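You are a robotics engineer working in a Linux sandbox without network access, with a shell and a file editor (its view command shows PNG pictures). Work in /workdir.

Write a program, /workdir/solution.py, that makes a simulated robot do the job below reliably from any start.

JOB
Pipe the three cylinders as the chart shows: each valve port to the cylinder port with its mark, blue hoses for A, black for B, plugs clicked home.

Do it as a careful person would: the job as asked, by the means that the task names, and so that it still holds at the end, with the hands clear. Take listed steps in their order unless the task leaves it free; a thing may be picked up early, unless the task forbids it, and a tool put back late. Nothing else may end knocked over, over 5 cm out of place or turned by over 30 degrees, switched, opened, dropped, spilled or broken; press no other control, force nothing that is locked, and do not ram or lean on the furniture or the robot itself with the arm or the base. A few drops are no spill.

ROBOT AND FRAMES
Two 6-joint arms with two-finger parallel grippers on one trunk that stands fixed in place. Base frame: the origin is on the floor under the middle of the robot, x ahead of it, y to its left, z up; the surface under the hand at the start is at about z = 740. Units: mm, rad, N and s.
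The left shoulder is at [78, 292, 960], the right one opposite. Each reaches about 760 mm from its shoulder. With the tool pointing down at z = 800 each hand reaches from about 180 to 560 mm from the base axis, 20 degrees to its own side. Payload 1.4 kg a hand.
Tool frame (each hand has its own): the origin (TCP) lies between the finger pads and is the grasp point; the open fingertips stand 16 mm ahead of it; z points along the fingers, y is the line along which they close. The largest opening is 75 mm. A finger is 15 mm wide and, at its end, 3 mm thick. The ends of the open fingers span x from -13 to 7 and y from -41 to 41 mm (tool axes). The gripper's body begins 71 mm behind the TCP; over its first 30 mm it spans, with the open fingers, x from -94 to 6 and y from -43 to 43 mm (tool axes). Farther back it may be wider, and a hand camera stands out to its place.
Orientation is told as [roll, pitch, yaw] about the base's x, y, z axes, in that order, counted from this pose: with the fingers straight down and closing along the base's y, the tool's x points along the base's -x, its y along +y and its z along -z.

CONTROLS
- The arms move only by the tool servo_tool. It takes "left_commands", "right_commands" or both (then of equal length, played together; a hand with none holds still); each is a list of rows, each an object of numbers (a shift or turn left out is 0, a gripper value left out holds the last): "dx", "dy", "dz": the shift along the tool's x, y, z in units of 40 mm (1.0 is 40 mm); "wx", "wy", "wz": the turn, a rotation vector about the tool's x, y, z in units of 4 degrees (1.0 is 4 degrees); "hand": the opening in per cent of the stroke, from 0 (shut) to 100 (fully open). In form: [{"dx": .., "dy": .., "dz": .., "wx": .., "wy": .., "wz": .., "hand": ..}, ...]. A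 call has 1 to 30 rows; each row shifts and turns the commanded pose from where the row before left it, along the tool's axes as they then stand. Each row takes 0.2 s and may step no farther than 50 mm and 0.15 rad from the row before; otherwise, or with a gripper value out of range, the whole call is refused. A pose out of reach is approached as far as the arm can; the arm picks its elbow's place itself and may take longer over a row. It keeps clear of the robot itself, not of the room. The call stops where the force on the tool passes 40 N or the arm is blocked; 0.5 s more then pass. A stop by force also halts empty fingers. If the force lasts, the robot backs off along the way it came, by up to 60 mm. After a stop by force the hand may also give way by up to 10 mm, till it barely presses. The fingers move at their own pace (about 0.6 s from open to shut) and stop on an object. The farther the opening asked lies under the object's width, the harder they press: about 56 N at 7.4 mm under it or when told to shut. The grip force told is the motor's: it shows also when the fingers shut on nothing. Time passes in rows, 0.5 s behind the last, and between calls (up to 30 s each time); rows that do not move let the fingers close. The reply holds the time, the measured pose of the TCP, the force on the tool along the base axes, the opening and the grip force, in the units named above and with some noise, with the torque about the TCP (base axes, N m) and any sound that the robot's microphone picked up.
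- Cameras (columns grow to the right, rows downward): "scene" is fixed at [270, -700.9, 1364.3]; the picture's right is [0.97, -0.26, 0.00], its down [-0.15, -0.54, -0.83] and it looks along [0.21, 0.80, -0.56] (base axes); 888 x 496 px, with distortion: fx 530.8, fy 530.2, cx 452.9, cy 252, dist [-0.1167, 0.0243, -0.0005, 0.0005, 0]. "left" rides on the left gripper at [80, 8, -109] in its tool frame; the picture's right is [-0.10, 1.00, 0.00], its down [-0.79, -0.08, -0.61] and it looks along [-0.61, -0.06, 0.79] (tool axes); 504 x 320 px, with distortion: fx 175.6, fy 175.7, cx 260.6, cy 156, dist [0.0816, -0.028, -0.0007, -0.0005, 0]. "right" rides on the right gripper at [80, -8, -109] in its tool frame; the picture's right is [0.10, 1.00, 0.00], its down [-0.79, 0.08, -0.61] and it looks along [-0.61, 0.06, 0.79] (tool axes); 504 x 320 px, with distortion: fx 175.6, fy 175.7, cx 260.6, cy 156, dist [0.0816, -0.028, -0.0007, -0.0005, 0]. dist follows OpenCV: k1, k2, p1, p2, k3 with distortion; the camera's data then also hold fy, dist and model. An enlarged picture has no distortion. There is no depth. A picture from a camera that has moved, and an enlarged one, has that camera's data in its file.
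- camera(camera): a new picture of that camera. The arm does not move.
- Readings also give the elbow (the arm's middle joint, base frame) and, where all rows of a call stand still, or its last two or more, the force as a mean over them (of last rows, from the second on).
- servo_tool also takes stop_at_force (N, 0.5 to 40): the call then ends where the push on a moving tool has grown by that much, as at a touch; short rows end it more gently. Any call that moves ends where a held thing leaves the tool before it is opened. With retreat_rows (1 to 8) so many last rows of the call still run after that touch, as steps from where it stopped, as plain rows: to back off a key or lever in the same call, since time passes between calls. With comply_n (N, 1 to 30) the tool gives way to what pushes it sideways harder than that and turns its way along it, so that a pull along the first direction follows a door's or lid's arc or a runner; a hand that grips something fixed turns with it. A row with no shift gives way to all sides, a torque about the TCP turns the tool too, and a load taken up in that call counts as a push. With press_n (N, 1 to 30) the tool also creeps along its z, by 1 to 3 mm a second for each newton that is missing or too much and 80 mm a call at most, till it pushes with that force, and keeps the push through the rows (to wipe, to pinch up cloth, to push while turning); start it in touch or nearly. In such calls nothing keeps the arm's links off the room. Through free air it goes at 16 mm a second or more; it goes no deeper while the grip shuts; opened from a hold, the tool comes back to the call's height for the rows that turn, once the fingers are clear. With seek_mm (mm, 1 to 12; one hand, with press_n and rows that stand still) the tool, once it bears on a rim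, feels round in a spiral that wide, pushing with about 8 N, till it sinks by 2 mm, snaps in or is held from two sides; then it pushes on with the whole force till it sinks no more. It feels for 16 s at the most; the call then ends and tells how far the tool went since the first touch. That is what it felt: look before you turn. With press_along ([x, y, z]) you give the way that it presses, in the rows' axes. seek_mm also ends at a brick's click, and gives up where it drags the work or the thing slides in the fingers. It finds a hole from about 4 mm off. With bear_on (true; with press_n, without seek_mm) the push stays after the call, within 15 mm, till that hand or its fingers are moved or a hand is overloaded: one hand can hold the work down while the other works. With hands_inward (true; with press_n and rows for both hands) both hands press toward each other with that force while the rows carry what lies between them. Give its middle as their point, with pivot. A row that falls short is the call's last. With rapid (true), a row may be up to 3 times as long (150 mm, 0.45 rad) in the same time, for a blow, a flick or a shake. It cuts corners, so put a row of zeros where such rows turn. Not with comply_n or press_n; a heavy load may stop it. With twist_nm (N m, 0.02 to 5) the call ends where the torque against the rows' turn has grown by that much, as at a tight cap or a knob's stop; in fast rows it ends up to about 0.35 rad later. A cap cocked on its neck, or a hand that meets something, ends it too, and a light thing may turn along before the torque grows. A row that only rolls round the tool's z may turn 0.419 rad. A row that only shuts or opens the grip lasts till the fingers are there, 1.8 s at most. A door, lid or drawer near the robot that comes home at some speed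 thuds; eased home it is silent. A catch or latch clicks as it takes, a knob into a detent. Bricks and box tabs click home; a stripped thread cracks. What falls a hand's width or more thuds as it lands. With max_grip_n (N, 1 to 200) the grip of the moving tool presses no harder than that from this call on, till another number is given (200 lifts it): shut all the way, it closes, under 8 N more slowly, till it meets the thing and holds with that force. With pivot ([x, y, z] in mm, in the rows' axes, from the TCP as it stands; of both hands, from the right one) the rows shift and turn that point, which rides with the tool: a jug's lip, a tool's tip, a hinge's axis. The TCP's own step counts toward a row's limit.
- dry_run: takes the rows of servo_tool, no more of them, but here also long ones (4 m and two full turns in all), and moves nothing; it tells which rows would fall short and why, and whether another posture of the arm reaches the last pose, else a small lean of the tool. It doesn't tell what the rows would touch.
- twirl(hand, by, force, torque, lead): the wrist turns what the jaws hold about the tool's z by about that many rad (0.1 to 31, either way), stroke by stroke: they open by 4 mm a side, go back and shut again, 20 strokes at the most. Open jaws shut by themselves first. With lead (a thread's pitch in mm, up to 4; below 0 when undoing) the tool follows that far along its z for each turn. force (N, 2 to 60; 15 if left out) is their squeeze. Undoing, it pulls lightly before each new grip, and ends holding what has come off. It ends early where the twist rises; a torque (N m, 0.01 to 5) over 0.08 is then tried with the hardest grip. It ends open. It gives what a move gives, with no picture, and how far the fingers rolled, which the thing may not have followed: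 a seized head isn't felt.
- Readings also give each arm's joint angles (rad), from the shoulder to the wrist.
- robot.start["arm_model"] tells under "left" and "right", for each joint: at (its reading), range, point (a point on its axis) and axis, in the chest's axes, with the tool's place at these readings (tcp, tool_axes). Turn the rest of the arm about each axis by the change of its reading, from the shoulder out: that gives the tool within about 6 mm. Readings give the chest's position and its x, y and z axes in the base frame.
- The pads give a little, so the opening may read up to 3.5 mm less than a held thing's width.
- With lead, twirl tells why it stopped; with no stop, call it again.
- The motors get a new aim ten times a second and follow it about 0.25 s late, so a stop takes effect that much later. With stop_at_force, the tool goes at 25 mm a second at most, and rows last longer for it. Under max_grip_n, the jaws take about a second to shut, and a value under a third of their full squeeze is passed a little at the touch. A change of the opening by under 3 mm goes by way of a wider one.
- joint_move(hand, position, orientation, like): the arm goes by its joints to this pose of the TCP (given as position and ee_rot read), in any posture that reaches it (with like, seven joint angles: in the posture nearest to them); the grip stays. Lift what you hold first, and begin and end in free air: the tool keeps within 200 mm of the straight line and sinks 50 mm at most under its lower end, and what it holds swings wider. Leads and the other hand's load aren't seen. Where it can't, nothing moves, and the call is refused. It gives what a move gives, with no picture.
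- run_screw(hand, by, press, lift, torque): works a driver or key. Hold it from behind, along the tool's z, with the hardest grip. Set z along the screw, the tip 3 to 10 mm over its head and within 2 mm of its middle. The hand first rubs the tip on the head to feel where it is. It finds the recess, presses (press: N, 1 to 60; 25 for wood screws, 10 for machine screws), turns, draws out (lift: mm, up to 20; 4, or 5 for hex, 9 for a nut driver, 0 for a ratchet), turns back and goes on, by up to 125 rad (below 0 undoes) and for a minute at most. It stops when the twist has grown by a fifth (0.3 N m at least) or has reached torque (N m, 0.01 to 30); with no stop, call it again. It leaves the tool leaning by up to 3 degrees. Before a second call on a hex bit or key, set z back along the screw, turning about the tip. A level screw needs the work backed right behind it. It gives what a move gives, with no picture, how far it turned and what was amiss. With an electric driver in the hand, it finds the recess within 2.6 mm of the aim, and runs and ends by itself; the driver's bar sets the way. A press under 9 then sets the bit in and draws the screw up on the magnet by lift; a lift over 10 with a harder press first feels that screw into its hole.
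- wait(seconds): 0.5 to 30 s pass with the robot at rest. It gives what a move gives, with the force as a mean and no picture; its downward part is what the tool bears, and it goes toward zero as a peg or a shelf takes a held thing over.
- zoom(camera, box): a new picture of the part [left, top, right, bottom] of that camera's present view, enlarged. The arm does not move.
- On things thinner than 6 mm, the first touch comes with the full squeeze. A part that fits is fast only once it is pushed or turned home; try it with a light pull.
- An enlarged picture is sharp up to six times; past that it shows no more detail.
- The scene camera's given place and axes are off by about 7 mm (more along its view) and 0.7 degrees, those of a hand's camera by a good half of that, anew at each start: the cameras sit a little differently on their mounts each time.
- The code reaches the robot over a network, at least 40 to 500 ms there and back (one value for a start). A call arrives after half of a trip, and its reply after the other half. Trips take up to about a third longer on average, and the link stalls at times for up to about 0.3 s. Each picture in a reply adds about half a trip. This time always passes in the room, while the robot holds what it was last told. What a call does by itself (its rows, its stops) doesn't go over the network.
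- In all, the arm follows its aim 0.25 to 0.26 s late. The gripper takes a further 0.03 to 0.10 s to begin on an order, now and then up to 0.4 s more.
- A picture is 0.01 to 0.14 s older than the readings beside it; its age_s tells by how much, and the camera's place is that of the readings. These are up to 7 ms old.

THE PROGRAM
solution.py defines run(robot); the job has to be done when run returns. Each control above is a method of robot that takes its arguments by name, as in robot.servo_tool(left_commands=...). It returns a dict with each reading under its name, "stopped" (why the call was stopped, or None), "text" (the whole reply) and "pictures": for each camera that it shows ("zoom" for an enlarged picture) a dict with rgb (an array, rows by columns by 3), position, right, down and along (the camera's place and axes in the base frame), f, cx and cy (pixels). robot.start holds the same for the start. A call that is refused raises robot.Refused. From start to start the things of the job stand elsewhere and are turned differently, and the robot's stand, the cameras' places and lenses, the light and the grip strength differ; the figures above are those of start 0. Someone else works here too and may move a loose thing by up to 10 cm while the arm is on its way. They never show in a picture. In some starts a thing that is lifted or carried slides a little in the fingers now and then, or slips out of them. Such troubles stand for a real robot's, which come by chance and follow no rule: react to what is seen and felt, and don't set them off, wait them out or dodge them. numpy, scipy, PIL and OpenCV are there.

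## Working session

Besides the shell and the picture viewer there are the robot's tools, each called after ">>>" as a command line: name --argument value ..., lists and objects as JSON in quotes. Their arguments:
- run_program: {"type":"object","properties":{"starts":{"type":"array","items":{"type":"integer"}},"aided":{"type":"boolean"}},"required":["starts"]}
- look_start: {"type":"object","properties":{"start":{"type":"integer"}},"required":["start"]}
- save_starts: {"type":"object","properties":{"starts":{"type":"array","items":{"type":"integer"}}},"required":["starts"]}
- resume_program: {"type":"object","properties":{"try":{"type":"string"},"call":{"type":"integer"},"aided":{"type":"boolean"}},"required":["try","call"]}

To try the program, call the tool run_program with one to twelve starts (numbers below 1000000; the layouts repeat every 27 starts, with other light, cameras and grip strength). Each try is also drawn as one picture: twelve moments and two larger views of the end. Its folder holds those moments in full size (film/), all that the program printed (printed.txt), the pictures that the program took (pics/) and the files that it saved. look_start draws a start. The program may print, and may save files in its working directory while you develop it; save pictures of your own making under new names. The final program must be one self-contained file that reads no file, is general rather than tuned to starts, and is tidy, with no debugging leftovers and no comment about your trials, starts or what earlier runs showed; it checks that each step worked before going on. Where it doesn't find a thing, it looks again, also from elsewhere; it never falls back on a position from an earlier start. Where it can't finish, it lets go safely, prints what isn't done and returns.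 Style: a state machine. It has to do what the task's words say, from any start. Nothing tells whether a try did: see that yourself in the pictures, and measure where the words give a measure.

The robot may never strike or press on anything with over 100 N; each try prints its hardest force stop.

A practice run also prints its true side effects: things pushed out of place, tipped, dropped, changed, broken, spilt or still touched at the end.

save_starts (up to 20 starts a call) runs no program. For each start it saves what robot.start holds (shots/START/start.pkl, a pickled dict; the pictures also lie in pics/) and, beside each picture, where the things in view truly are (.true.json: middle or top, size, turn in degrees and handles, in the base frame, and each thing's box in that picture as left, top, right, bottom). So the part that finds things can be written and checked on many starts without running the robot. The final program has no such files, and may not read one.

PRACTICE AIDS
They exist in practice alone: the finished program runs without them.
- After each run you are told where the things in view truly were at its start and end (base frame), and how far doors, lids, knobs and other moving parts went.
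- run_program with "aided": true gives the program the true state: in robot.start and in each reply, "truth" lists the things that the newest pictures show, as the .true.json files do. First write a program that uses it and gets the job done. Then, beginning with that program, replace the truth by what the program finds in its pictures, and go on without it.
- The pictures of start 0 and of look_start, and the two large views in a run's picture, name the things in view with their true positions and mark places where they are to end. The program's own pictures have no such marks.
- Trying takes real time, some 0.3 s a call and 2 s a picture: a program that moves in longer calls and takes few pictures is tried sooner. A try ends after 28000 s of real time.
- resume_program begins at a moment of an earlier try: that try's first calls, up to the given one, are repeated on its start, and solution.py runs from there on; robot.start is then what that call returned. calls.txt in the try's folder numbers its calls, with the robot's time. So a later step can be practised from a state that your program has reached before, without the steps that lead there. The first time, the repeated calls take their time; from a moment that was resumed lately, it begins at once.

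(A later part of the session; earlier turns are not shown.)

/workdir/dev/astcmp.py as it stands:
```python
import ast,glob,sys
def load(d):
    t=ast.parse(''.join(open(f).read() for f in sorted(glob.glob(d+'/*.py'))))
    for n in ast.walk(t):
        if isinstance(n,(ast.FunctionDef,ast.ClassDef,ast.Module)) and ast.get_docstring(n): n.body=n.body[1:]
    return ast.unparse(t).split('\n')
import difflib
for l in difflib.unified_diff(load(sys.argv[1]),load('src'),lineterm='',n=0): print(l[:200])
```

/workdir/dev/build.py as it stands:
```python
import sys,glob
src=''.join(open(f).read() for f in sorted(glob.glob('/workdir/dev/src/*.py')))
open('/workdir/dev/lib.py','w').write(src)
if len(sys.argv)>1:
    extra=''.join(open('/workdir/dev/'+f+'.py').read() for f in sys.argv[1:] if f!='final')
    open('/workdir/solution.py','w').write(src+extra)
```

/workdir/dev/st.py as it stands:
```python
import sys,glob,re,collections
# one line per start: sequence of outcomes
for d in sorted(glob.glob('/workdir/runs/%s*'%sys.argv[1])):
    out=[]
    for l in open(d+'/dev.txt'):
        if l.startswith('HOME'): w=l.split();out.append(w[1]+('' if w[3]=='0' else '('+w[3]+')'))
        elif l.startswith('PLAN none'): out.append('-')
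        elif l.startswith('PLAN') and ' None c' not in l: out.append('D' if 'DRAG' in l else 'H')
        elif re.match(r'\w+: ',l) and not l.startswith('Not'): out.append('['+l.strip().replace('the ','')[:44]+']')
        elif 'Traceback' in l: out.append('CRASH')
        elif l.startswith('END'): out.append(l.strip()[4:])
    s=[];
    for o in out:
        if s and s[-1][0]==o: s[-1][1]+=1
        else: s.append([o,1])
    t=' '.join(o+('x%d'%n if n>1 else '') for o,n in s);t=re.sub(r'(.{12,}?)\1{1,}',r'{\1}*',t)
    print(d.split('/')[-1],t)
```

View /workdir/v/a.png

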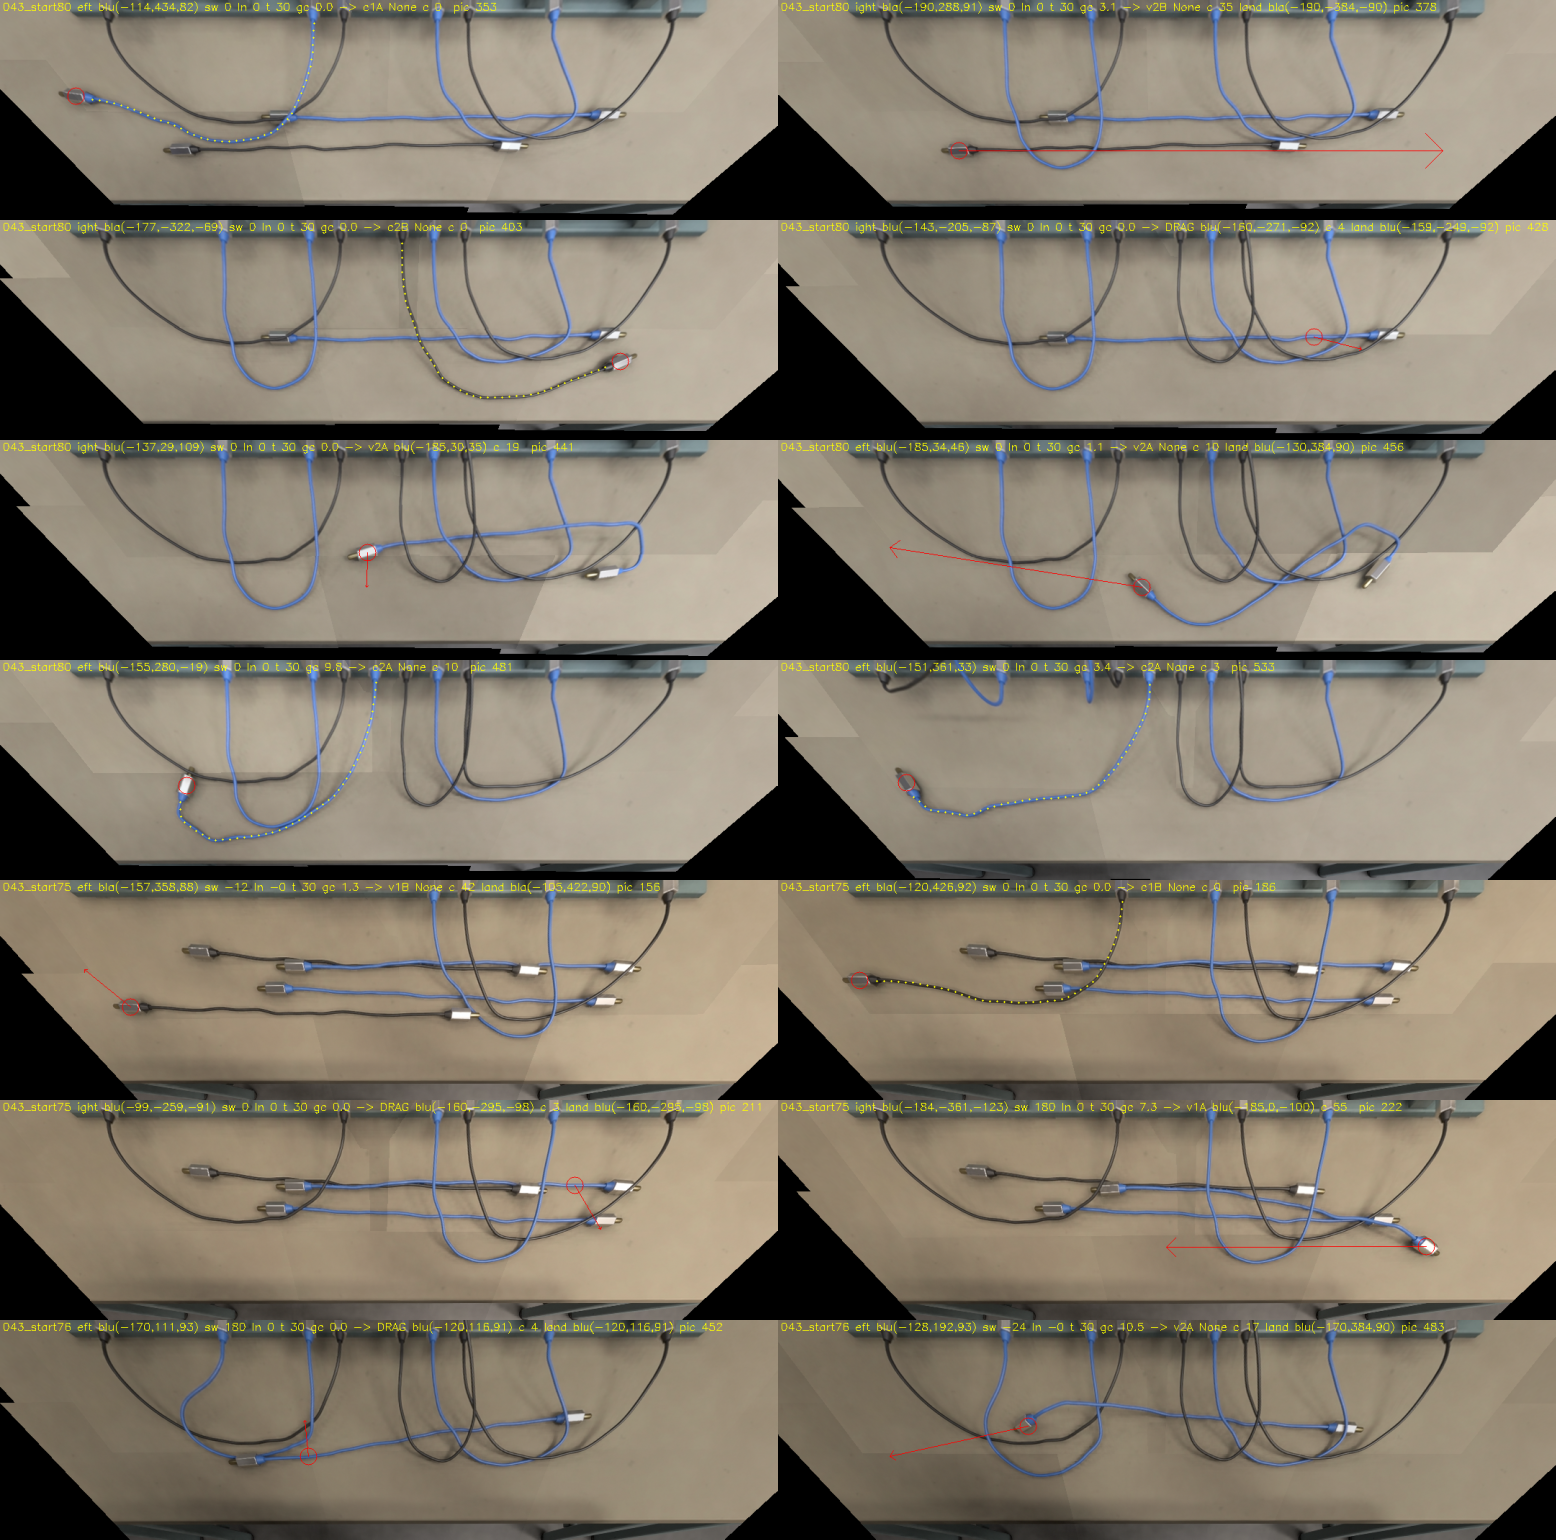

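```bash
cd /workdir/dev; python3 astcmp.py src_bak13 | head -70; python3 build.py hooks; cd /workdir; python3 -c "import solution"; cp solution.py dev/sol044.py; cd dev; timeout 250 python3 pw.py 043_start78:245 043_start78:341 043_start75:211 043_start76:452 043_start82:291 042_start68:169
```

```text
--- 
+++ 
@@ -72,0 +73 @@
+MAX_ROWS = 30
@@ -141 +142 @@
-        self.aim, self.aim_known = (self.reading, False)
+        self.aim, self.aim_known, self.last_free = (self.reading, False, self.joints)
@@ -204,2 +205,2 @@
-        for first in range(0, len(rows), 30):
-            reply = self.robot.servo_tool(**{self.side + '_commands': rows[first:first + 30]})
+        for first in range(0, len(rows), MAX_ROWS):
+            reply = self.robot.servo_tool(**{self.side + '_commands': rows[first:first + MAX_ROWS]})
@@ -212 +213 @@
-    def take_up_aim(self):
+    def take_up_aim(self, may_go_back=True):
@@ -216 +217,7 @@
-            self.read(self.robot.joint_move(hand=self.side, position=aim[:3, 3].tolist(), orientation=turn.tolist(), like=list(self.angles)))
+            try:
+                self.read(self.robot.joint_move(hand=self.side, position=aim[:3, 3].tolist(), orientation=turn.tolist(), like=list(self.angles)))
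+            except self.robot.Refused:
+                if not may_go_back:
+                    raise
+                self.move(self.pose(self.last_free), learn=False)
+                return self.take_up_aim(may_go_back=False)
@@ -217,0 +225 @@
+        self.last_free = self.joints
@@ -249 +257,2 @@
-        for part in np.array_split(np.arange(len(path)), max(len(path) // 4, 1) if self.towing and step > 10 else 1):
+        parts = max(len(path) // 4, 1) if self.towing and step > 10 else (len(path) - 1) // MAX_ROWS + 1
+        for part in np.array_split(np.arange(len(path)), parts):
@@ -714,5 +723,6 @@
-    def lies_under(self, hose, other):
-        blue, black = (np.linspace(one.route[:-1], one.route[1:], 5, endpoint=False, axis=1).reshape(-1, 2) for one in ((hose, other) if hose.colour() == 'blue' else (other, hose)))
-        near = np.flatnonzero((cdist(blue, black) < 1.5).any(1))
-        crossings = np.split(near, np.flatnonzero(np.diff(near) > 5) + 1) if len(near) else []
-        return hose.colour() != other.colour() and any(((self.sample('blue', blue[crossing]).min() < 0.5) == (hose.colour() == 'blue') for crossing in crossings))
+    def crossings(self, hose, other):
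+        own, others = (np.linspace(one.route[:-1], one.route[1:], 5, endpoint=False, axis=1).reshape(-1, 2) for one in (hose, other))
+        apart, is_blue = (cdist(own, others), hose.colour() == 'blue')
+        gap = self.sample('blue', own if is_blue else others[apart.argmin(1)]) < 0.5
+        near = np.flatnonzero((apart.min(1) < 1.5) & (hose.colour() != other.colour()))
+        return [gap[crossing].any() == is_blue for crossing in np.split(near, np.flatnonzero(np.diff(near) > 5) + 1) if len(crossing)]
@@ -823 +833 @@
-    fitted = np.array([not isinstance(end, Plug) for end in ends], bool)
+    fitted, misfits, hoses = (np.array([not isinstance(end, Plug) for end in ends], bool), costs, [])
@@ -829 +839,5 @@
-    hoses = [Hose((ends[i], ends[j]), routes[i, j], margin) for i, j, margin in best_pairs(costs, unseen) if margin > SURE_LINK or (isinstance(ends[i], Plug) and isinstance(ends[j], Plug))]
+    for i, j, margin in sorted(best_pairs(costs, unseen), key=lambda pair: misfits[pair[:2]]):
+        if any(((cdist(routes[i, j], hose.route).min(1) < 4).mean() > 0.2 for hose in hoses)):
+            routes[i, j] = Trace(tables[0], colour, ends[i], [hose.route for hose in hoses]).to(ends[j])[1]
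+        if margin > SURE_LINK or not fitted[[i, j]].any():
+            hoses.append(Hose((ends[i], ends[j]), routes[i, j], margin))
@@ -1141 +1155 @@
-        return [other for hose in self.hoses if hose.holds(plug) for other in self.hoses if self.table.lies_under(hose, other)]
+        return [other for hose in self.hoses if hose.holds(plug) for other in self.hoses if any(self.table.crossings(hose, other))]
@@ -1213 +1227 @@
-            if hose.is_loose() and (not hose.holds(move.grasp.plug)) and all((any((shelter(plug, port) > AWKWARD / 2 for port in (*self.plugged, move.port))) for plug in plugs)):
+            if hose.is_loose() and (not hose.holds(move.grasp.plug)) and (not self.covers(plugs[0])) and all((any((shelter(plug, port) > AWKWARD / 2 for port in (*self.plugged, move.port))) for plug 
@@ -1240 +1254,2 @@
-        return BURDEN * (len(self.covers(hose.ends[0])) + plugs / 3)
+        crossed = [self.table.crossings(hose, other) for other in self.covers(hose.ends[0])]
+        return BURDEN * (sum((1 + (not all(on_top) and on_top[0]) / 2 for on_top in crossed)) + plugs / 3)
@@ -1432,0 +1448 @@
+            self.troubles += 1
043_start78:245
  -> bla(-28,364,90) v1B l sw0 t30 gc7 bla(-105,422,90) c53 3s
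043_start78:341
  -> blu(-190,-286,-90) v1A r sw0 t30 gc0 blu(-110,0,0) c34 2s
043_start75:211
  -> blu(-99,-259,-91) None r sw0 t30 gc0 blu(-160,-295,-98) c3 5s
043_start76:452
  -> blu(-170,111,93) None l sw180 t30 gc0 blu(-120,116,91) c4 3s
043_start82:291
  -> bla(-171,-107,-88) v2B r sw12 t30 gc5 bla(-170,-384,-90) c20 2s
042_start68:169
  -> blu(-113,-423,-65) c3A r sw0 t30 gc0  c0 0s
```

>>> run_program --starts '[85,86,87,88,89,90,91,92,93,95,105,109]'

```text
start 85: the program ran to its end; ended at 1249 s after 675 calls; force stops 0; side effects: none; picture: runs/044_start85/film.png
truly, at the start (base frame, mm): blue air hose middle [254.0, -239.0, 743.0]; blue hose plug middle [247.0, -11.0, 748.0], turned 2.0 degrees; blue hose plug middle [260.0, -468.0, 748.0], turned -178.0 degrees; black air hose middle [283.0, -55.0, 743.0]; black hose plug middle [319.0, 170.0, 748.0], turned -9.0 degrees; black hose plug middle [230.0, -277.0, 748.0], turned 159.0 degrees; blue air hose middle [431.0, -264.0, 743.0]; blue hose plug middle [439.0, -36.0, 748.0], turned -2.0 degrees; blue hose plug middle [423.0, -492.0, 748.0], turned 178.0 degrees; black air hose middle [360.0, -108.0, 744.0]; black hose plug middle [373.0, 111.0, 748.0], turned -23.0 degrees; black hose plug middle [362.0, -328.0, 748.0], turned 161.0 degrees; blue air hose middle [359.0, -201.0, 743.0]; blue hose plug middle [385.0, 23.0, 748.0], turned 7.0 degrees; blue hose plug middle [334.0, -427.0, 748.0], turned 178.0 degrees; black air hose middle [424.0, -50.0, 743.0]
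truly, at the end (base frame, mm): blue air hose middle [336.0, 22.0, 765.0]; blue hose plug middle [445.0, -55.0, 790.0], turned -90.0 degrees; blue hose plug middle [445.0, 50.0, 790.0], turned -90.0 degrees; black air hose middle [353.0, 50.0, 762.0]; black hose plug middle [445.0, -93.0, 790.0], turned -90.0 degrees; black hose plug middle [445.0, 195.0, 790.0], turned -90.0 degrees; blue air hose middle [340.0, -302.0, 763.0]; blue hose plug middle [445.0, -350.0, 790.0], turned -90.0 degrees; blue hose plug middle [445.0, -207.0, 790.0], turned -90.0 degrees; black air hose middle [364.0, -214.0, 793.0]; black hose plug middle [495.0, -222.0, 868.0], turned -91.0 degrees; black hose plug middle [445.0, -169.0, 790.0], turned -90.0 degrees; blue air hose middle [365.0, -86.0, 791.0]; blue hose plug middle [445.0, -131.0, 790.0], turned -90.0 degrees; blue hose plug middle [495.0, -78.0, 868.0], turned -89.0 degrees; black air hose middle [342.0, -368.0, 765.0]
12 plugged

start 86: the program ran to its end; ended at 1410 s after 852 calls; force stops 1, the hardest at 40 N; side effects: none; picture: runs/044_start86/film.png
truly, at the start (base frame, mm): blue air hose middle [306.0, -129.0, 743.0]; blue hose plug middle [323.0, 99.0, 748.0], turned -4.0 degrees; blue hose plug middle [289.0, -357.0, 748.0], turned 176.0 degrees; black air hose middle [347.0, 45.0, 743.0]; black hose plug middle [347.0, 273.0, 748.0], turned 0.0 degrees; black hose plug middle [346.0, -184.0, 748.0], turned 180.0 degrees; blue air hose middle [375.0, -79.0, 743.0]; blue hose plug middle [372.0, 150.0, 748.0], turned 1.0 degrees; blue hose plug middle [379.0, -307.0, 748.0], turned -179.0 degrees; black air hose middle [414.0, 112.0, 743.0]; black hose plug middle [409.0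, 340.0, 748.0], turned 1.0 degrees; black hose plug middle [418.0, -117.0, 748.0], turned -179.0 degrees; blue air hose middle [454.0, -88.0, 743.0]; blue hose plug middle [431.0, 139.0, 748.0], turned 6.0 degrees; blue hose plug middle [478.0, -315.0, 748.0], turned -174.0 degrees; black air hose middle [473.0, 29.0, 743.0]
truly, at the end (base frame, mm): blue air hose middle [380.0, 158.0, 765.0]; blue hose plug middle [495.0, 95.0, 790.0], turned -90.0 degrees; blue hose plug middle [495.0, 200.0, 790.0], turned -90.0 degrees; black air hose middle [402.0, 199.0, 763.0]; black hose plug middle [495.0, 57.0, 790.0], turned -90.0 degrees; black hose plug middle [495.0, 345.0, 790.0], turned -90.0 degrees; blue air hose middle [405.0, 59.0, 823.0]; blue hose plug middle [495.0, 19.0, 790.0], turned -90.0 degrees; blue hose plug middle [545.0, 72.0, 868.0], turned -89.0 degrees; black air hose middle [395.0, -211.0, 765.0]; black hose plug middle [496.0, -345.0, 790.0], turned -90.0 degrees; black hose plug middle [496.0, -95.0, 790.0], turned -90.0 degrees; blue air hose middle [390.0, -149.0, 764.0]; blue hose plug middle [496.0, -200.0, 790.0], turned -89.0 degrees; blue hose plug middle [496.0, -57.0, 790.0], turned -90.0 degrees; black air hose middle [412.0, -33.0, 792.0]
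12 plugged

start 87: the program ran to its end; ended at 1487 s after 875 calls; force stops 0; side effects: none; picture: runs/044_start87/film.png
truly, at the start (base frame, mm): blue air hose middle [254.0, -64.0, 743.0]; blue hose plug middle [261.0, 164.0, 748.0], turned -2.0 degrees; blue hose plug middle [246.0, -292.0, 748.0], turned 178.0 degrees; black air hose middle [296.0, 26.0, 743.0]; black hose plug middle [292.0, 255.0, 748.0], turned 1.0 degrees; black hose plug middle [299.0, -202.0, 748.0], turned -179.0 degrees; blue air hose middle [313.0, -197.0, 743.0]; blue hose plug middle [340.0, 30.0, 748.0], turned -7.0 degrees; blue hose plug middle [287.0, -424.0, 748.0], turned 173.0 degrees; black air hose middle [365.0, -52.0, 743.0]; black hose plug middle [360.0, 177.0, 748.0], turned 1.0 degrees; black hose plug middle [371.0, -280.0, 748.0], turned -179.0 degrees; blue air hose middle [388.0, -201.0, 743.0]; blue hose plug middle [388.0, 28.0, 748.0], turned 0.0 degrees; blue hose plug middle [388.0, -429.0, 748.0], turned 180.0 degrees; black air hose middle [437.0, -82.0, 743.0]
truly, at the end (base frame, mm): blue air hose middle [357.0, -37.0, 804.0]; blue hose plug middle [446.0, -81.0, 790.0], turned -90.0 degrees; blue hose plug middle [495.0, -28.0, 868.0], turned -90.0 degrees; black air hose middle [370.0, -175.0, 791.0]; black hose plug middle [496.0, -172.0, 868.0], turned -90.0 degrees; black hose plug middle [446.0, -119.0, 790.0], turned -90.0 degrees; blue air hose middle [331.0, 32.0, 773.0]; blue hose plug middle [445.0, 100.0, 790.0], turned -91.0 degrees; blue hose plug middle [445.0, -5.0, 790.0], turned 90.0 degrees; black air hose middle [342.0, -317.0, 765.0]; black hose plug middle [446.0, -445.0, 790.0], turned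 -90.0 degrees; black hose plug middle [446.0, -195.0, 790.0], turned -90.0 degrees; blue air hose middle [343.0, -258.0, 763.0]; blue hose plug middle [446.0, -300.0, 790.0], turned -90.0 degrees; blue hose plug middle [446.0, -157.0, 790.0], turned -90.0 degrees; black air hose middle [352.0, 100.0, 763.0]
12 plugged

start 88: the program ran to its end; ended at 1220 s after 753 calls; force stops 0; side effects: none; picture: runs/044_start88/film.png
truly, at the start (base frame, mm): blue air hose middle [273.0, -135.0, 743.0]; blue hose plug middle [309.0, 90.0, 748.0], turned -14.0 degrees; blue hose plug middle [267.0, -363.0, 748.0], turned -180.0 degrees; black air hose middle [258.0, -47.0, 743.0]; black hose plug middle [264.0, 181.0, 748.0], turned -4.0 degrees; black hose plug middle [252.0, -275.0, 748.0], turned 178.0 degrees; blue air hose middle [322.0, -147.0, 743.0]; blue hose plug middle [338.0, 81.0, 748.0], turned -8.0 degrees; blue hose plug middle [316.0, -375.0, 748.0], turned 178.0 degrees; black air hose middle [369.0, -11.0, 743.0]; black hose plug middle [383.0, 217.0, 748.0], turned -4.0 degrees; black hose plug middle [355.0, -239.0, 748.0], turned 176.0 degrees; blue air hose middle [376.0, -128.0, 743.0]; blue hose plug middle [370.0, 100.0, 749.0], turned 2.0 degrees; blue hose plug middle [375.0, -357.0, 748.0], turned 179.0 degrees; black air hose middle [430.0, -58.0, 743.0]
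truly, at the end (base frame, mm): blue air hose middle [351.0, 131.0, 775.0]; blue hose plug middle [445.0, 150.0, 790.0], turned 90.0 degrees; blue hose plug middle [445.0, 45.0, 790.0], turned 90.0 degrees; black air hose middle [342.0, -268.0, 765.0]; black hose plug middle [445.0, -145.0, 790.0], turned -90.0 degrees; black hose plug middle [445.0, -395.0, 790.0], turned -89.0 degrees; blue air hose middle [332.0, -159.0, 763.0]; blue hose plug middle [445.0, -250.0, 790.0], turned -90.0 degrees; blue hose plug middle [445.0, -107.0, 790.0], turned -90.0 degrees; black air hose middle [363.0, -116.0, 794.0]; black hose plug middle [495.0, -122.0, 868.0], turned -90.0 degrees; black hose plug middle [445.0, -69.0, 790.0], turned -90.0 degrees; blue air hose middle [369.0, 34.0, 797.0]; blue hose plug middle [495.0, 22.0, 868.0], turned -90.0 degrees; blue hose plug middle [445.0, -31.0, 790.0], turned -90.0 degrees; black air hose middle [352.0, 150.0, 763.0]
12 plugged

start 89: the program ran to its end; ended at 1387 s after 886 calls; force stops 0; side effects: none; picture: runs/044_start89/film.png
truly, at the start (base frame, mm): blue air hose middle [324.0, -147.0, 743.0]; blue hose plug middle [298.0, 77.0, 748.0], turned 14.0 degrees; blue hose plug middle [297.0, -372.0, 748.0], turned 167.0 degrees; black air hose middle [319.0, -65.0, 744.0]; black hose plug middle [344.0, 155.0, 748.0], turned 11.0 degrees; black hose plug middle [295.0, -287.0, 748.0], turned -170.0 degrees; blue air hose middle [377.0, -78.0, 743.0]; blue hose plug middle [391.0, 150.0, 748.0], turned -3.0 degrees; blue hose plug middle [363.0, -306.0, 748.0], turned 176.0 degrees; black air hose middle [404.0, -5.0, 743.0]; black hose plug middle [399.0, 223.0, 748.0], turned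 1.0 degrees; black hose plug middle [409.0, -234.0, 748.0], turned -179.0 degrees; blue air hose middle [446.0, -97.0, 743.0]; blue hose plug middle [444.0, 132.0, 748.0], turned 0.0 degrees; blue hose plug middle [447.0, -325.0, 748.0], turned -180.0 degrees; black air hose middle [486.0, -58.0, 743.0]
truly, at the end (base frame, mm): blue air hose middle [412.0, 19.0, 797.0]; blue hose plug middle [495.0, -31.0, 790.0], turned -90.0 degrees; blue hose plug middle [545.0, 22.0, 868.0], turned -90.0 degrees; black air hose middle [417.0, -130.0, 797.0]; black hose plug middle [545.0, -122.0, 868.0], turned -92.0 degrees; black hose plug middle [495.0, -69.0, 790.0], turned -90.0 degrees; blue air hose middle [381.0, 101.0, 767.0]; blue hose plug middle [495.0, 150.0, 790.0], turned 90.0 degrees; blue hose plug middle [495.0, 45.0, 790.0], turned 90.0 degrees; black air hose middle [394.0, -262.0, 767.0]; black hose plug middle [495.0, -145.0, 790.0], turned -90.0 degrees; black hose plug middle [495.0, -395.0, 790.0], turned -90.0 degrees; blue air hose middle [406.0, -236.0, 769.0]; blue hose plug middle [495.0, -250.0, 790.0], turned -90.0 degrees; blue hose plug middle [495.0, -108.0, 790.0], turned -88.0 degrees; black air hose middle [403.0, 147.0, 763.0]
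12 plugged

start 90: the program ran to its end; ended at 1279 s after 785 calls; force stops 0; side effects: none; picture: runs/044_start90/film.png
truly, at the start (base frame, mm): blue air hose middle [253.0, -151.0, 743.0]; blue hose plug middle [246.0, 77.0, 748.0], turned 2.0 degrees; blue hose plug middle [259.0, -380.0, 748.0], turned 180.0 degrees; black air hose middle [288.0, -25.0, 744.0]; black hose plug middle [333.0, 199.0, 748.0], turned -11.0 degrees; black hose plug middle [235.0, -247.0, 748.0], turned 165.0 degrees; blue air hose middle [327.0, -160.0, 743.0]; blue hose plug middle [327.0, 68.0, 748.0], turned 0.0 degrees; blue hose plug middle [327.0, -389.0, 748.0], turned -180.0 degrees; black air hose middle [376.0, -91.0, 743.0]; black hose plug middle [384.0, 137.0, 748.0], turned -2.0 degrees; black hose plug middle [368.0, -320.0, 748.0], turned 178.0 degrees; blue air hose middle [406.0, -200.0, 743.0]; blue hose plug middle [402.0, 29.0, 748.0], turned 1.0 degrees; blue hose plug middle [410.0, -428.0, 748.0], turned -179.0 degrees; black air hose middle [421.0, -110.0, 743.0]
truly, at the end (base frame, mm): blue air hose middle [369.0, -78.0, 796.0]; blue hose plug middle [495.0, -78.0, 868.0], turned -92.0 degrees; blue hose plug middle [445.0, -131.0, 790.0], turned -90.0 degrees; black air hose middle [353.0, 51.0, 763.0]; black hose plug middle [445.0, -93.0, 790.0], turned -90.0 degrees; black hose plug middle [445.0, 195.0, 790.0], turned -90.0 degrees; blue air hose middle [337.0, -284.0, 759.0]; blue hose plug middle [445.0, -350.0, 790.0], turned -89.0 degrees; blue hose plug middle [445.0, -207.0, 790.0], turned -90.0 degrees; black air hose middle [343.0, -368.0, 764.0]; black hose plug middle [445.0, -495.0, 790.0],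 turned -91.0 degrees; black hose plug middle [445.0, -245.0, 790.0], turned -90.0 degrees; blue air hose middle [328.0, -5.0, 765.0]; blue hose plug middle [445.0, -55.0, 790.0], turned -90.0 degrees; blue hose plug middle [445.0, 50.0, 790.0], turned -90.0 degrees; black air hose middle [362.0, -213.0, 795.0]
12 plugged

start 91: the program ran to its end; ended at 1211 s after 756 calls; force stops 0; side effects: none; picture: runs/044_start91/film.png
truly, at the start (base frame, mm): blue air hose middle [302.0, -185.0, 744.0]; blue hose plug middle [256.0, 29.0, 748.0], turned -7.0 degrees; blue hose plug middle [354.0, -400.0, 748.0], turned 177.0 degrees; black air hose middle [272.0, -64.0, 743.0]; black hose plug middle [285.0, 165.0, 748.0], turned -3.0 degrees; black hose plug middle [254.0, -291.0, 748.0], turned 176.0 degrees; blue air hose middle [317.0, -89.0, 744.0]; blue hose plug middle [341.0, 138.0, 748.0], turned -6.0 degrees; blue hose plug middle [295.0, -316.0, 748.0], turned 176.0 degrees; black air hose middle [373.0, 74.0, 743.0]; black hose plug middle [380.0, 303.0, 748.0], turned -2.0 degrees; black hose plug middle [366.0, -154.0, 748.0], turned 178.0 degrees; blue air hose middle [383.0, -68.0, 743.0]; blue hose plug middle [386.0, 160.0, 748.0], turned -2.0 degrees; blue hose plug middle [381.0, -297.0, 748.0], turned 180.0 degrees; black air hose middle [430.0, 48.0, 743.0]
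truly, at the end (base frame, mm): blue air hose middle [328.0, 92.0, 766.0]; blue hose plug middle [445.0, 45.0, 790.0], turned -90.0 degrees; blue hose plug middle [445.0, 150.0, 790.0], turned -90.0 degrees; black air hose middle [361.0, -113.0, 796.0]; black hose plug middle [495.0, -122.0, 868.0], turned -90.0 degrees; black hose plug middle [445.0, -69.0, 790.0], turned -90.0 degrees; blue air hose middle [368.0, -4.0, 794.0]; blue hose plug middle [495.0, 22.0, 868.0], turned -92.0 degrees; blue hose plug middle [446.0, -31.0, 790.0], turned 65.0 degrees; black air hose middle [353.0, 148.0, 763.0]; black hose plug middle [445.0, 7.0, 790.0], turned -90.0 degrees; black hose plug middle [445.0, 295.0, 790.0], turned -90.0 degrees; blue air hose middle [331.0, -171.0, 765.0]; blue hose plug middle [446.0, -250.0, 790.0], turned -90.0 degrees; blue hose plug middle [446.0, -107.0, 790.0], turned -90.0 degrees; black air hose middle [344.0, -273.0, 763.0]
12 plugged

start 92: the program ran to its end; ended at 1847 s after 1401 calls; force stops 1, the hardest at 40 N; side effects: pp black hose2 a on the floor; pp black hose2 b on the floor; picture: runs/044_start92/film.png
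truly, at the start (base frame, mm): blue air hose middle [296.0, -63.0, 743.0]; blue hose plug middle [297.0, 165.0, 748.0], turned 0.0 degrees; blue hose plug middle [295.0, -292.0, 748.0], turned 180.0 degrees; black air hose middle [344.0, 117.0, 744.0]; black hose plug middle [323.0, 345.0, 748.0], turned 5.0 degrees; black hose plug middle [364.0, -111.0, 748.0], turned -178.0 degrees; blue air hose middle [362.0, -4.0, 743.0]; blue hose plug middle [374.0, 224.0, 748.0], turned -2.0 degrees; blue hose plug middle [353.0, -232.0, 748.0], turned 179.0 degrees; black air hose middle [415.0, 51.0, 743.0]; black hose plug middle [422.0, 279.0, 748.0], turned -2.0 degrees; black hose plug middle [407.0, -177.0, 748.0], turned 178.0 degrees; blue air hose middle [425.0, -45.0, 743.0]; blue hose plug middle [444.0, 183.0, 748.0], turned -5.0 degrees; blue hose plug middle [406.0, -273.0, 748.0], turned 175.0 degrees; black air hose middle [476.0, 20.0, 743.0]
truly, at the end (base frame, mm): blue air hose middle [387.0, -148.0, 766.0]; blue hose plug middle [495.0, -200.0, 790.0], turned -90.0 degrees; blue hose plug middle [495.0, -57.0, 790.0], turned -90.0 degrees; black air hose middle [399.0, -219.0, 766.0]; black hose plug middle [495.0, -345.0, 790.0], turned -92.0 degrees; black hose plug middle [495.0, -95.0, 790.0], turned -90.0 degrees; blue air hose middle [414.0, 69.0, 805.0]; blue hose plug middle [545.0, 72.0, 868.0], turned -87.0 degrees; blue hose plug middle [495.0, 19.0, 790.0], turned -90.0 degrees; black air hose middle [282.0, 893.0, 4.0]; blue air hose middle [378.0, 153.0, 766.0]; blue hose plug middle [495.0, 95.0, 790.0], turned -90.0 degrees; blue hose plug middle [495.0, 200.0, 790.0], turned -90.0 degrees; black air hose middle [409.0, 196.0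, 767.0]; black hose plug middle [495.0, 57.0, 790.0], turned -90.0 degrees; black hose plug middle [495.0, 345.0, 790.0], turned -89.0 degrees
10 plugged

start 93: the program ran to its end; ended at 1450 s after 974 calls; force stops 1, the hardest at 40 N; side effects: none; picture: runs/044_start93/film.png
truly, at the start (base frame, mm): blue air hose middle [261.0, 48.0, 743.0]; blue hose plug middle [255.0, 276.0, 748.0], turned 1.0 degrees; blue hose plug middle [267.0, -181.0, 748.0], turned -179.0 degrees; black air hose middle [299.0, 48.0, 743.0]; black hose plug middle [292.0, 276.0, 748.0], turned 2.0 degrees; black hose plug middle [307.0, -181.0, 748.0], turned -178.0 degrees; blue air hose middle [340.0, -42.0, 743.0]; blue hose plug middle [330.0, 186.0, 748.0], turned 3.0 degrees; blue hose plug middle [350.0, -270.0, 748.0], turned -177.0 degrees; black air hose middle [365.0, 59.0, 743.0]; black hose plug middle [371.0, 288.0, 748.0], turned -2.0 degrees; black hose plug middle [359.0, -169.0, 748.0], turned 178.0 degrees; blue air hose middle [398.0, -29.0, 743.0]; blue hose plug middle [402.0, 200.0, 748.0], turned -1.0 degrees; blue hose plug middle [394.0, -257.0, 748.0], turned 179.0 degrees; black air hose middle [418.0, 60.0, 743.0]
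truly, at the end (base frame, mm): blue air hose middle [332.0, 161.0, 764.0]; blue hose plug middle [445.0, 95.0, 789.0], turned -89.0 degrees; blue hose plug middle [445.0, 200.0, 790.0], turned -90.0 degrees; black air hose middle [362.0, -192.0, 760.0]; black hose plug middle [445.0, -344.0, 790.0], turned -91.0 degrees; black hose plug middle [445.0, -94.0, 790.0], turned -91.0 degrees; blue air hose middle [334.0, -134.0, 766.0]; blue hose plug middle [446.0, -200.0, 790.0], turned -90.0 degrees; blue hose plug middle [445.0, -57.0, 790.0], turned -90.0 degrees; black air hose middle [358.0, 191.0, 760.0]; black hose plug middle [445.0, 57.0, 790.0], turned -90.0 degrees; black hose plug middle [445.0, 345.0, 790.0], turned -90.0 degrees; blue air hose middle [458.0, 67.0, 826.0]; blue hose plug middle [445.0, 19.0, 790.0], turned 90.0 degrees; blue hose plug middle [495.0, 72.0, 868.0], turned -87.0 degrees; black air hose middle [363.0, -71.0, 798.0]
12 plugged

start 95: the program ran to its end; ended at 1202 s after 757 calls; force stops 1, the hardest at 40 N; side effects: none; picture: runs/044_start95/film.png
truly, at the start (base frame, mm): blue air hose middle [254.0, -39.0, 743.0]; blue hose plug middle [246.0, 189.0, 748.0], turned 2.0 degrees; blue hose plug middle [262.0, -267.0, 748.0], turned -178.0 degrees; black air hose middle [305.0, 25.0, 743.0]; black hose plug middle [302.0, 253.0, 748.0], turned 1.0 degrees; black hose plug middle [308.0, -204.0, 748.0], turned -179.0 degrees; blue air hose middle [329.0, -91.0, 743.0]; blue hose plug middle [344.0, 137.0, 748.0], turned -4.0 degrees; blue hose plug middle [314.0, -319.0, 748.0], turned 176.0 degrees; black air hose middle [356.0, 55.0, 743.0]; black hose plug middle [344.0, 283.0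, 748.0], turned 3.0 degrees; black hose plug middle [369.0, -173.0, 748.0], turned -177.0 degrees; blue air hose middle [384.0, -36.0, 743.0]; blue hose plug middle [393.0, 192.0, 748.0], turned -2.0 degrees; blue hose plug middle [375.0, -265.0, 748.0], turned 178.0 degrees; black air hose middle [421.0, 43.0, 743.0]
truly, at the end (base frame, mm): blue air hose middle [327.0, 151.0, 767.0]; blue hose plug middle [445.0, 95.0, 790.0], turned -90.0 degrees; blue hose plug middle [445.0, 200.0, 790.0], turned -90.0 degrees; black air hose middle [361.0, -67.0, 797.0]; black hose plug middle [445.0, -19.0, 790.0], turned -90.0 degrees; black hose plug middle [495.0, -72.0, 868.0], turned -90.0 degrees; blue air hose middle [363.0, 59.0, 795.0]; blue hose plug middle [495.0, 72.0, 868.0], turned 90.0 degrees; blue hose plug middle [445.0, 19.0, 790.0], turned 90.0 degrees; black air hose middle [353.0, 201.0, 763.0]; black hose plug middle [445.0, 57.0, 790.0], turned -90.0 degrees; black hose plug middle [445.0, 345.0, 790.0], turned -90.0 degrees; blue air hose middle [330.0, -127.0, 764.0]; blue hose plug middle [445.0, -200.0, 790.0], turned -90.0 degrees; blue hose plug middle [445.0, -57.0, 790.0], turned -90.0 degrees; black air hose middle [344.0, -221.0, 764.0]
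12 plugged

start 105: the program ran to its end; ended at 1664 s after 1180 calls; force stops 0; side effects: pp blue hose1 a on the floor; pp blue hose1 b on the floor; picture: runs/044_start105/film.png
truly, at the start (base frame, mm): blue air hose middle [273.0, -105.0, 743.0]; blue hose plug middle [267.0, 123.0, 748.0], turned 2.0 degrees; blue hose plug middle [280.0, -334.0, 748.0], turned -178.0 degrees; black air hose middle [320.0, -9.0, 743.0]; black hose plug middle [328.0, 219.0, 748.0], turned -2.0 degrees; black hose plug middle [311.0, -238.0, 748.0], turned 178.0 degrees; blue air hose middle [332.0, -134.0, 744.0]; blue hose plug middle [312.0, 93.0, 748.0], turned 5.0 degrees; blue hose plug middle [346.0, -362.0, 748.0], turned -177.0 degrees; black air hose middle [443.0, 85.0, 743.0]; black hose plug middle [443.0, 314.0, 748.0], turned 0.0 degrees; black hose plug middle [443.0, -143.0, 748.0], turned -180.0 degrees; blue air hose middle [411.0, -109.0, 744.0]; blue hose plug middle [398.0, 118.0, 748.0], turned 1.0 degrees; blue hose plug middle [409.0, -337.0, 748.0], turned -178.0 degrees; black air hose middle [399.0, -33.0, 743.0]
truly, at the end (base frame, mm): blue air hose middle [187.0, 234.0, 29.0]; black air hose middle [342.0, -270.0, 767.0]; black hose plug middle [446.0, -145.0, 790.0], turned -90.0 degrees; black hose plug middle [446.0, -395.0, 790.0], turned -90.0 degrees; blue air hose middle [346.0, 62.0, 766.0]; blue hose plug middle [445.0, 150.0, 790.0], turned 90.0 degrees; blue hose plug middle [445.0, 45.0, 790.0], turned 142.0 degrees; black air hose middle [349.0, 148.0, 771.0]; black hose plug middle [445.0, 7.0, 790.0], turned -90.0 degrees; black hose plug middle [445.0, 295.0, 790.0], turned -89.0 degrees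; blue air hose middle [332.0, -181.0, 765.0]; blue hose plug middle [445.0, -250.0, 789.0], turned -87.0 degrees; blue hose plug middle [446.0, -107.0, 790.0], turned -90.0 degrees; black air hose middle [357.0, -103.0, 799.0]; black hose plug middle [495.0, -122.0, 868.0], turned -91.0 degrees; black hose plug middle [446.0, -69.0, 790.0], turned -90.0 degrees
10 plugged

start 109: the program ran to its end; ended at 1274 s after 761 calls; force stops 1, the hardest at 40 N; side effects: none; picture: runs/044_start109/film.png
truly, at the start (base frame, mm): blue air hose middle [255.0, -138.0, 743.0]; blue hose plug middle [257.0, 90.0, 748.0], turned -1.0 degrees; blue hose plug middle [253.0, -367.0, 748.0], turned 179.0 degrees; black air hose middle [286.0, 19.0, 743.0]; black hose plug middle [274.0, 248.0, 748.0], turned 3.0 degrees; black hose plug middle [298.0, -209.0, 748.0], turned -177.0 degrees; blue air hose middle [346.0, -244.0, 743.0]; blue hose plug middle [336.0, -16.0, 748.0], turned 3.0 degrees; blue hose plug middle [358.0, -472.0, 748.0], turned -177.0 degrees; black air hose middle [369.0, -47.0, 743.0]; black hose plug middle [380.0, 181.0, 748.0], turned -3.0 degrees; black hose plug middle [359.0, -275.0, 748.0], turned 179.0 degrees; blue air hose middle [438.0, -198.0, 743.0]; blue hose plug middle [440.0, 30.0, 748.0], turned 0.0 degrees; blue hose plug middle [437.0, -427.0, 748.0], turned 180.0 degrees; black air hose middle [421.0, -83.0, 743.0]
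truly, at the end (base frame, mm): blue air hose middle [362.0, -30.0, 797.0]; blue hose plug middle [445.0, -81.0, 790.0], turned -90.0 degrees; blue hose plug middle [495.0, -28.0, 868.0], turned -90.0 degrees; black air hose middle [361.0, -164.0, 798.0]; black hose plug middle [496.0, -172.0, 868.0], turned -90.0 degrees; black hose plug middle [445.0, -119.0, 790.0], turned -90.0 degrees; blue air hose middle [330.0, -227.0, 764.0]; blue hose plug middle [446.0, -300.0, 790.0], turned -90.0 degrees; blue hose plug middle [446.0, -157.0, 790.0], turned -90.0 degrees; black air hose middle [354.0, 102.0, 763.0]; black hose plug middle [445.0, -43.0, 790.0], turned -90.0 degrees; black hose plug middle [445.0, 245.0, 790.0], turned -90.0 degrees; blue air hose middle [329.0, 41.0, 765.0]; blue hose plug middle [445.0, -5.0, 790.0], turned -90.0 degrees; blue hose plug middle [445.0, 100.0, 790.0], turned -90.0 degrees; black air hose middle [344.0, -320.0, 762.0]
12 plugged
```

```bash
cd /workdir/dev; python3 st.py 044 | cut -c1-500; for s in 92 105; do echo == $s; grep "^PLAN\|thud\|^HOME\|^[a-z_]*: \|links\|^pick call\|^align call\|^drag call" ../runs/044_start$s/dev.txt | grep -B12 -A3 "thud" | cut -c1-260; done
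```

```text
044_start105 v3A c3A Hx2 v1A c1A v3B c3B v1B c1B H [hoist: left arm did not get there: held back] v2B c2B{ -x5 [survey: no plug can be taken]}* calls 1180 real 3757
044_start109 v3B c3B v3A c3A v1B c1B(1) H v1A - D c1A v2B c2B H v2A c2A calls 761 real 2346
044_start85 v3A c3A v3B c3B v1B c1B H v1A c1A v2B c2B v2A c2A calls 675 real 2112
044_start86 v3A c3A v3B c3B H v1B c1B v1A c1A H v2B c2B D - D [drag: fingers shut to 13 mm, not on one hose] H [pick: plug is not where it was seen] D v2A c2A calls 852 real 2744
044_start87 v3A c3A v3B c3B v1B c1B H v1A c1A(3) H [back_out: plug does not go into valve 2B] v2B c2B v2A c2A calls 875 real 2668
044_start88 v3A c3A v1B c1B v3B c3B Hx3 v1A c1A v2B c2B v2A c2A calls 753 real 2409
044_start89 v3A c3A [hoist: right arm did not get there: held bac] v1B c1B v3B(1) c3B D H v1A c1A D v2B(2) c2B H v2A c2A(1) calls 886 real 2634
044_start90 v3B c3B v3A c3A v1B(2) c1B H v1A c1A v2B c2B [hoist: right arm did not get there: out of r] v2A c2A(3) calls 785 real 2285
044_start91 v3B c3B v1B c1B v3A [pick: right arm did not get there: stopped i] c3A H v1A c1A v2B c2B D H v2A c2A calls 756 real 2287
044_start92 v1B c1B v1A c1A v3A c3A H D H v3B - c3B Dx2 v2A(1) [back_out: plug does not go into cylinder 2A] - D [drag: a place is out of left arm's reach] c2A{ -x5 [survey: no plug can be taken]}* calls 1401 real 3447
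044_start93 v1B c1B v3B c3B H v3A c3A v1A c1A D H v2A - D [back_out: plug does not go into cylinder 2A] [lay_down: left arm did not get there: held b] D - D H c2A v2B c2B calls 974 real 2755
044_start95 v1B c1B H v3B c3B v3A c3A H v1A c1A H v2A c2A(1) v2B c2B calls 757 real 2334
== 92
   links blu(-221,166,89|0.98)-blu(-224,-293,-91|0.91):79 blu(-145,224,88|0.96)-blu(-166,-232,-92|0.93):79 blu(-113,-274,-96|0.90)-blu(-74,182,85|0.88):79 bla(-195,346,94|0.91)-bla(-155,-108,-88|0.77):39 bla(-95,279,87|0.81)-bla(-129,-159,-86|0.76):29 bla(-54,
pick call 56 pic 76
align call 79 pic 78
HOME v1B tries 0 n 1
PLAN 0s left bla(-95,423,88|0.79) sw 0 ln 0 t 30 gc 0.3 -> c1B None c 0  pic 121
   links blu(-166,-232,-92|0.93)-blu(-145,225,88|0.92):108 blu(-83,192,88|0.97)-blu(-113,-264,-96|0.91):107 blu(-221,166,89|0.97)-blu(-224,-293,-91|0.90):107 bla(-195,346,93|0.91)-bla(-155,-109,-88|0.80):48 bla(-95,423,88|0.79)-v1B:40 bla(-96,279,87|0.81)-?:0
pick call 119 pic 123
align call 127 pic 125
HOME c1B tries 0 n 2
PLAN 2s left blu(-84,192,89|0.95) sw -12 ln -0 t 30 gc 1.3 -> v1A None c 23 land blu(-125,425,90|0.00) pic 150
   links blu(-222,166,90|0.97)-blu(-224,-293,-91|0.91):110 blu(-166,-232,-92|0.93)-blu(-141,225,84|0.93):110 blu(-84,192,89|0.95)-blu(-112,-264,-95|0.91):110 bla(-196,346,94|0.90)-bla(-156,-109,-86|0.81):105 bla(-96,280,87|0.81)-bla(-112,-174,-91|0.77):105
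pick call 163 pic 152
   extra 178 {'heard': 'thud'}
   extra 179 {'heard': 'thud, thud, thud'}
align call 184 pic 154
HOME v1A tries 0 n 3
PLAN 0s left blu(-46,426,50|0.66) sw 0 ln 0 t 30 gc 0.0 -> c1A None c 0  pic 193
== 105
PLAN 0s left bla(-102,430,86|0.69) sw 0 ln 0 t 30 gc 0.0 -> c1B None c 0  pic 353
   links blu(-237,-150,-99|0.94)-blu(-178,304,71|0.91):40 bla(-105,367,98|0.83)-bla(-93,-85,-92|0.69):74 bla(-102,430,86|0.69)-v1B:74
pick call 484 pic 355
align call 490 pic 357
HOME c1B tries 0 n 8
PLAN 1s left bla(-106,367,96|0.76) sw 180 ln 0 t 30 gc 0.0 -> v2B bla(-160,0,100|0.00) c 23  pic 378
   links blu(-237,-150,-98|0.92)-blu(-179,304,71|0.91):40 bla(-106,367,96|0.76)-bla(-91,-88,-91|0.69):40
pick call 525 pic 380
PLAN 3s left blu(-182,298,77|0.91) sw 0 ln 0 t 30 gc 0.0 -> v2A None c 31 land blu(-170,384,90|0.00) pic 395
   links blu(-240,-147,-73|0.92)-blu(-182,298,77|0.91):40 bla(-140,17,57|0.76)-bla(-54,-166,-19|0.72):40
pick call 554 pic 397
hoist: the left arm did not get there: held back
   extra 579 {'heard': 'thud, thud'}
PLAN 1s right bla(-54,-167,-19|0.77) sw -12 ln -0 t 30 gc 2.2 -> v2B None c 10 land bla(-170,-384,-90|0.00) pic 448
   links bla(-54,-167,-19|0.77)-bla(-101,47,54|0.76):40
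pick call 616 pic 450
```

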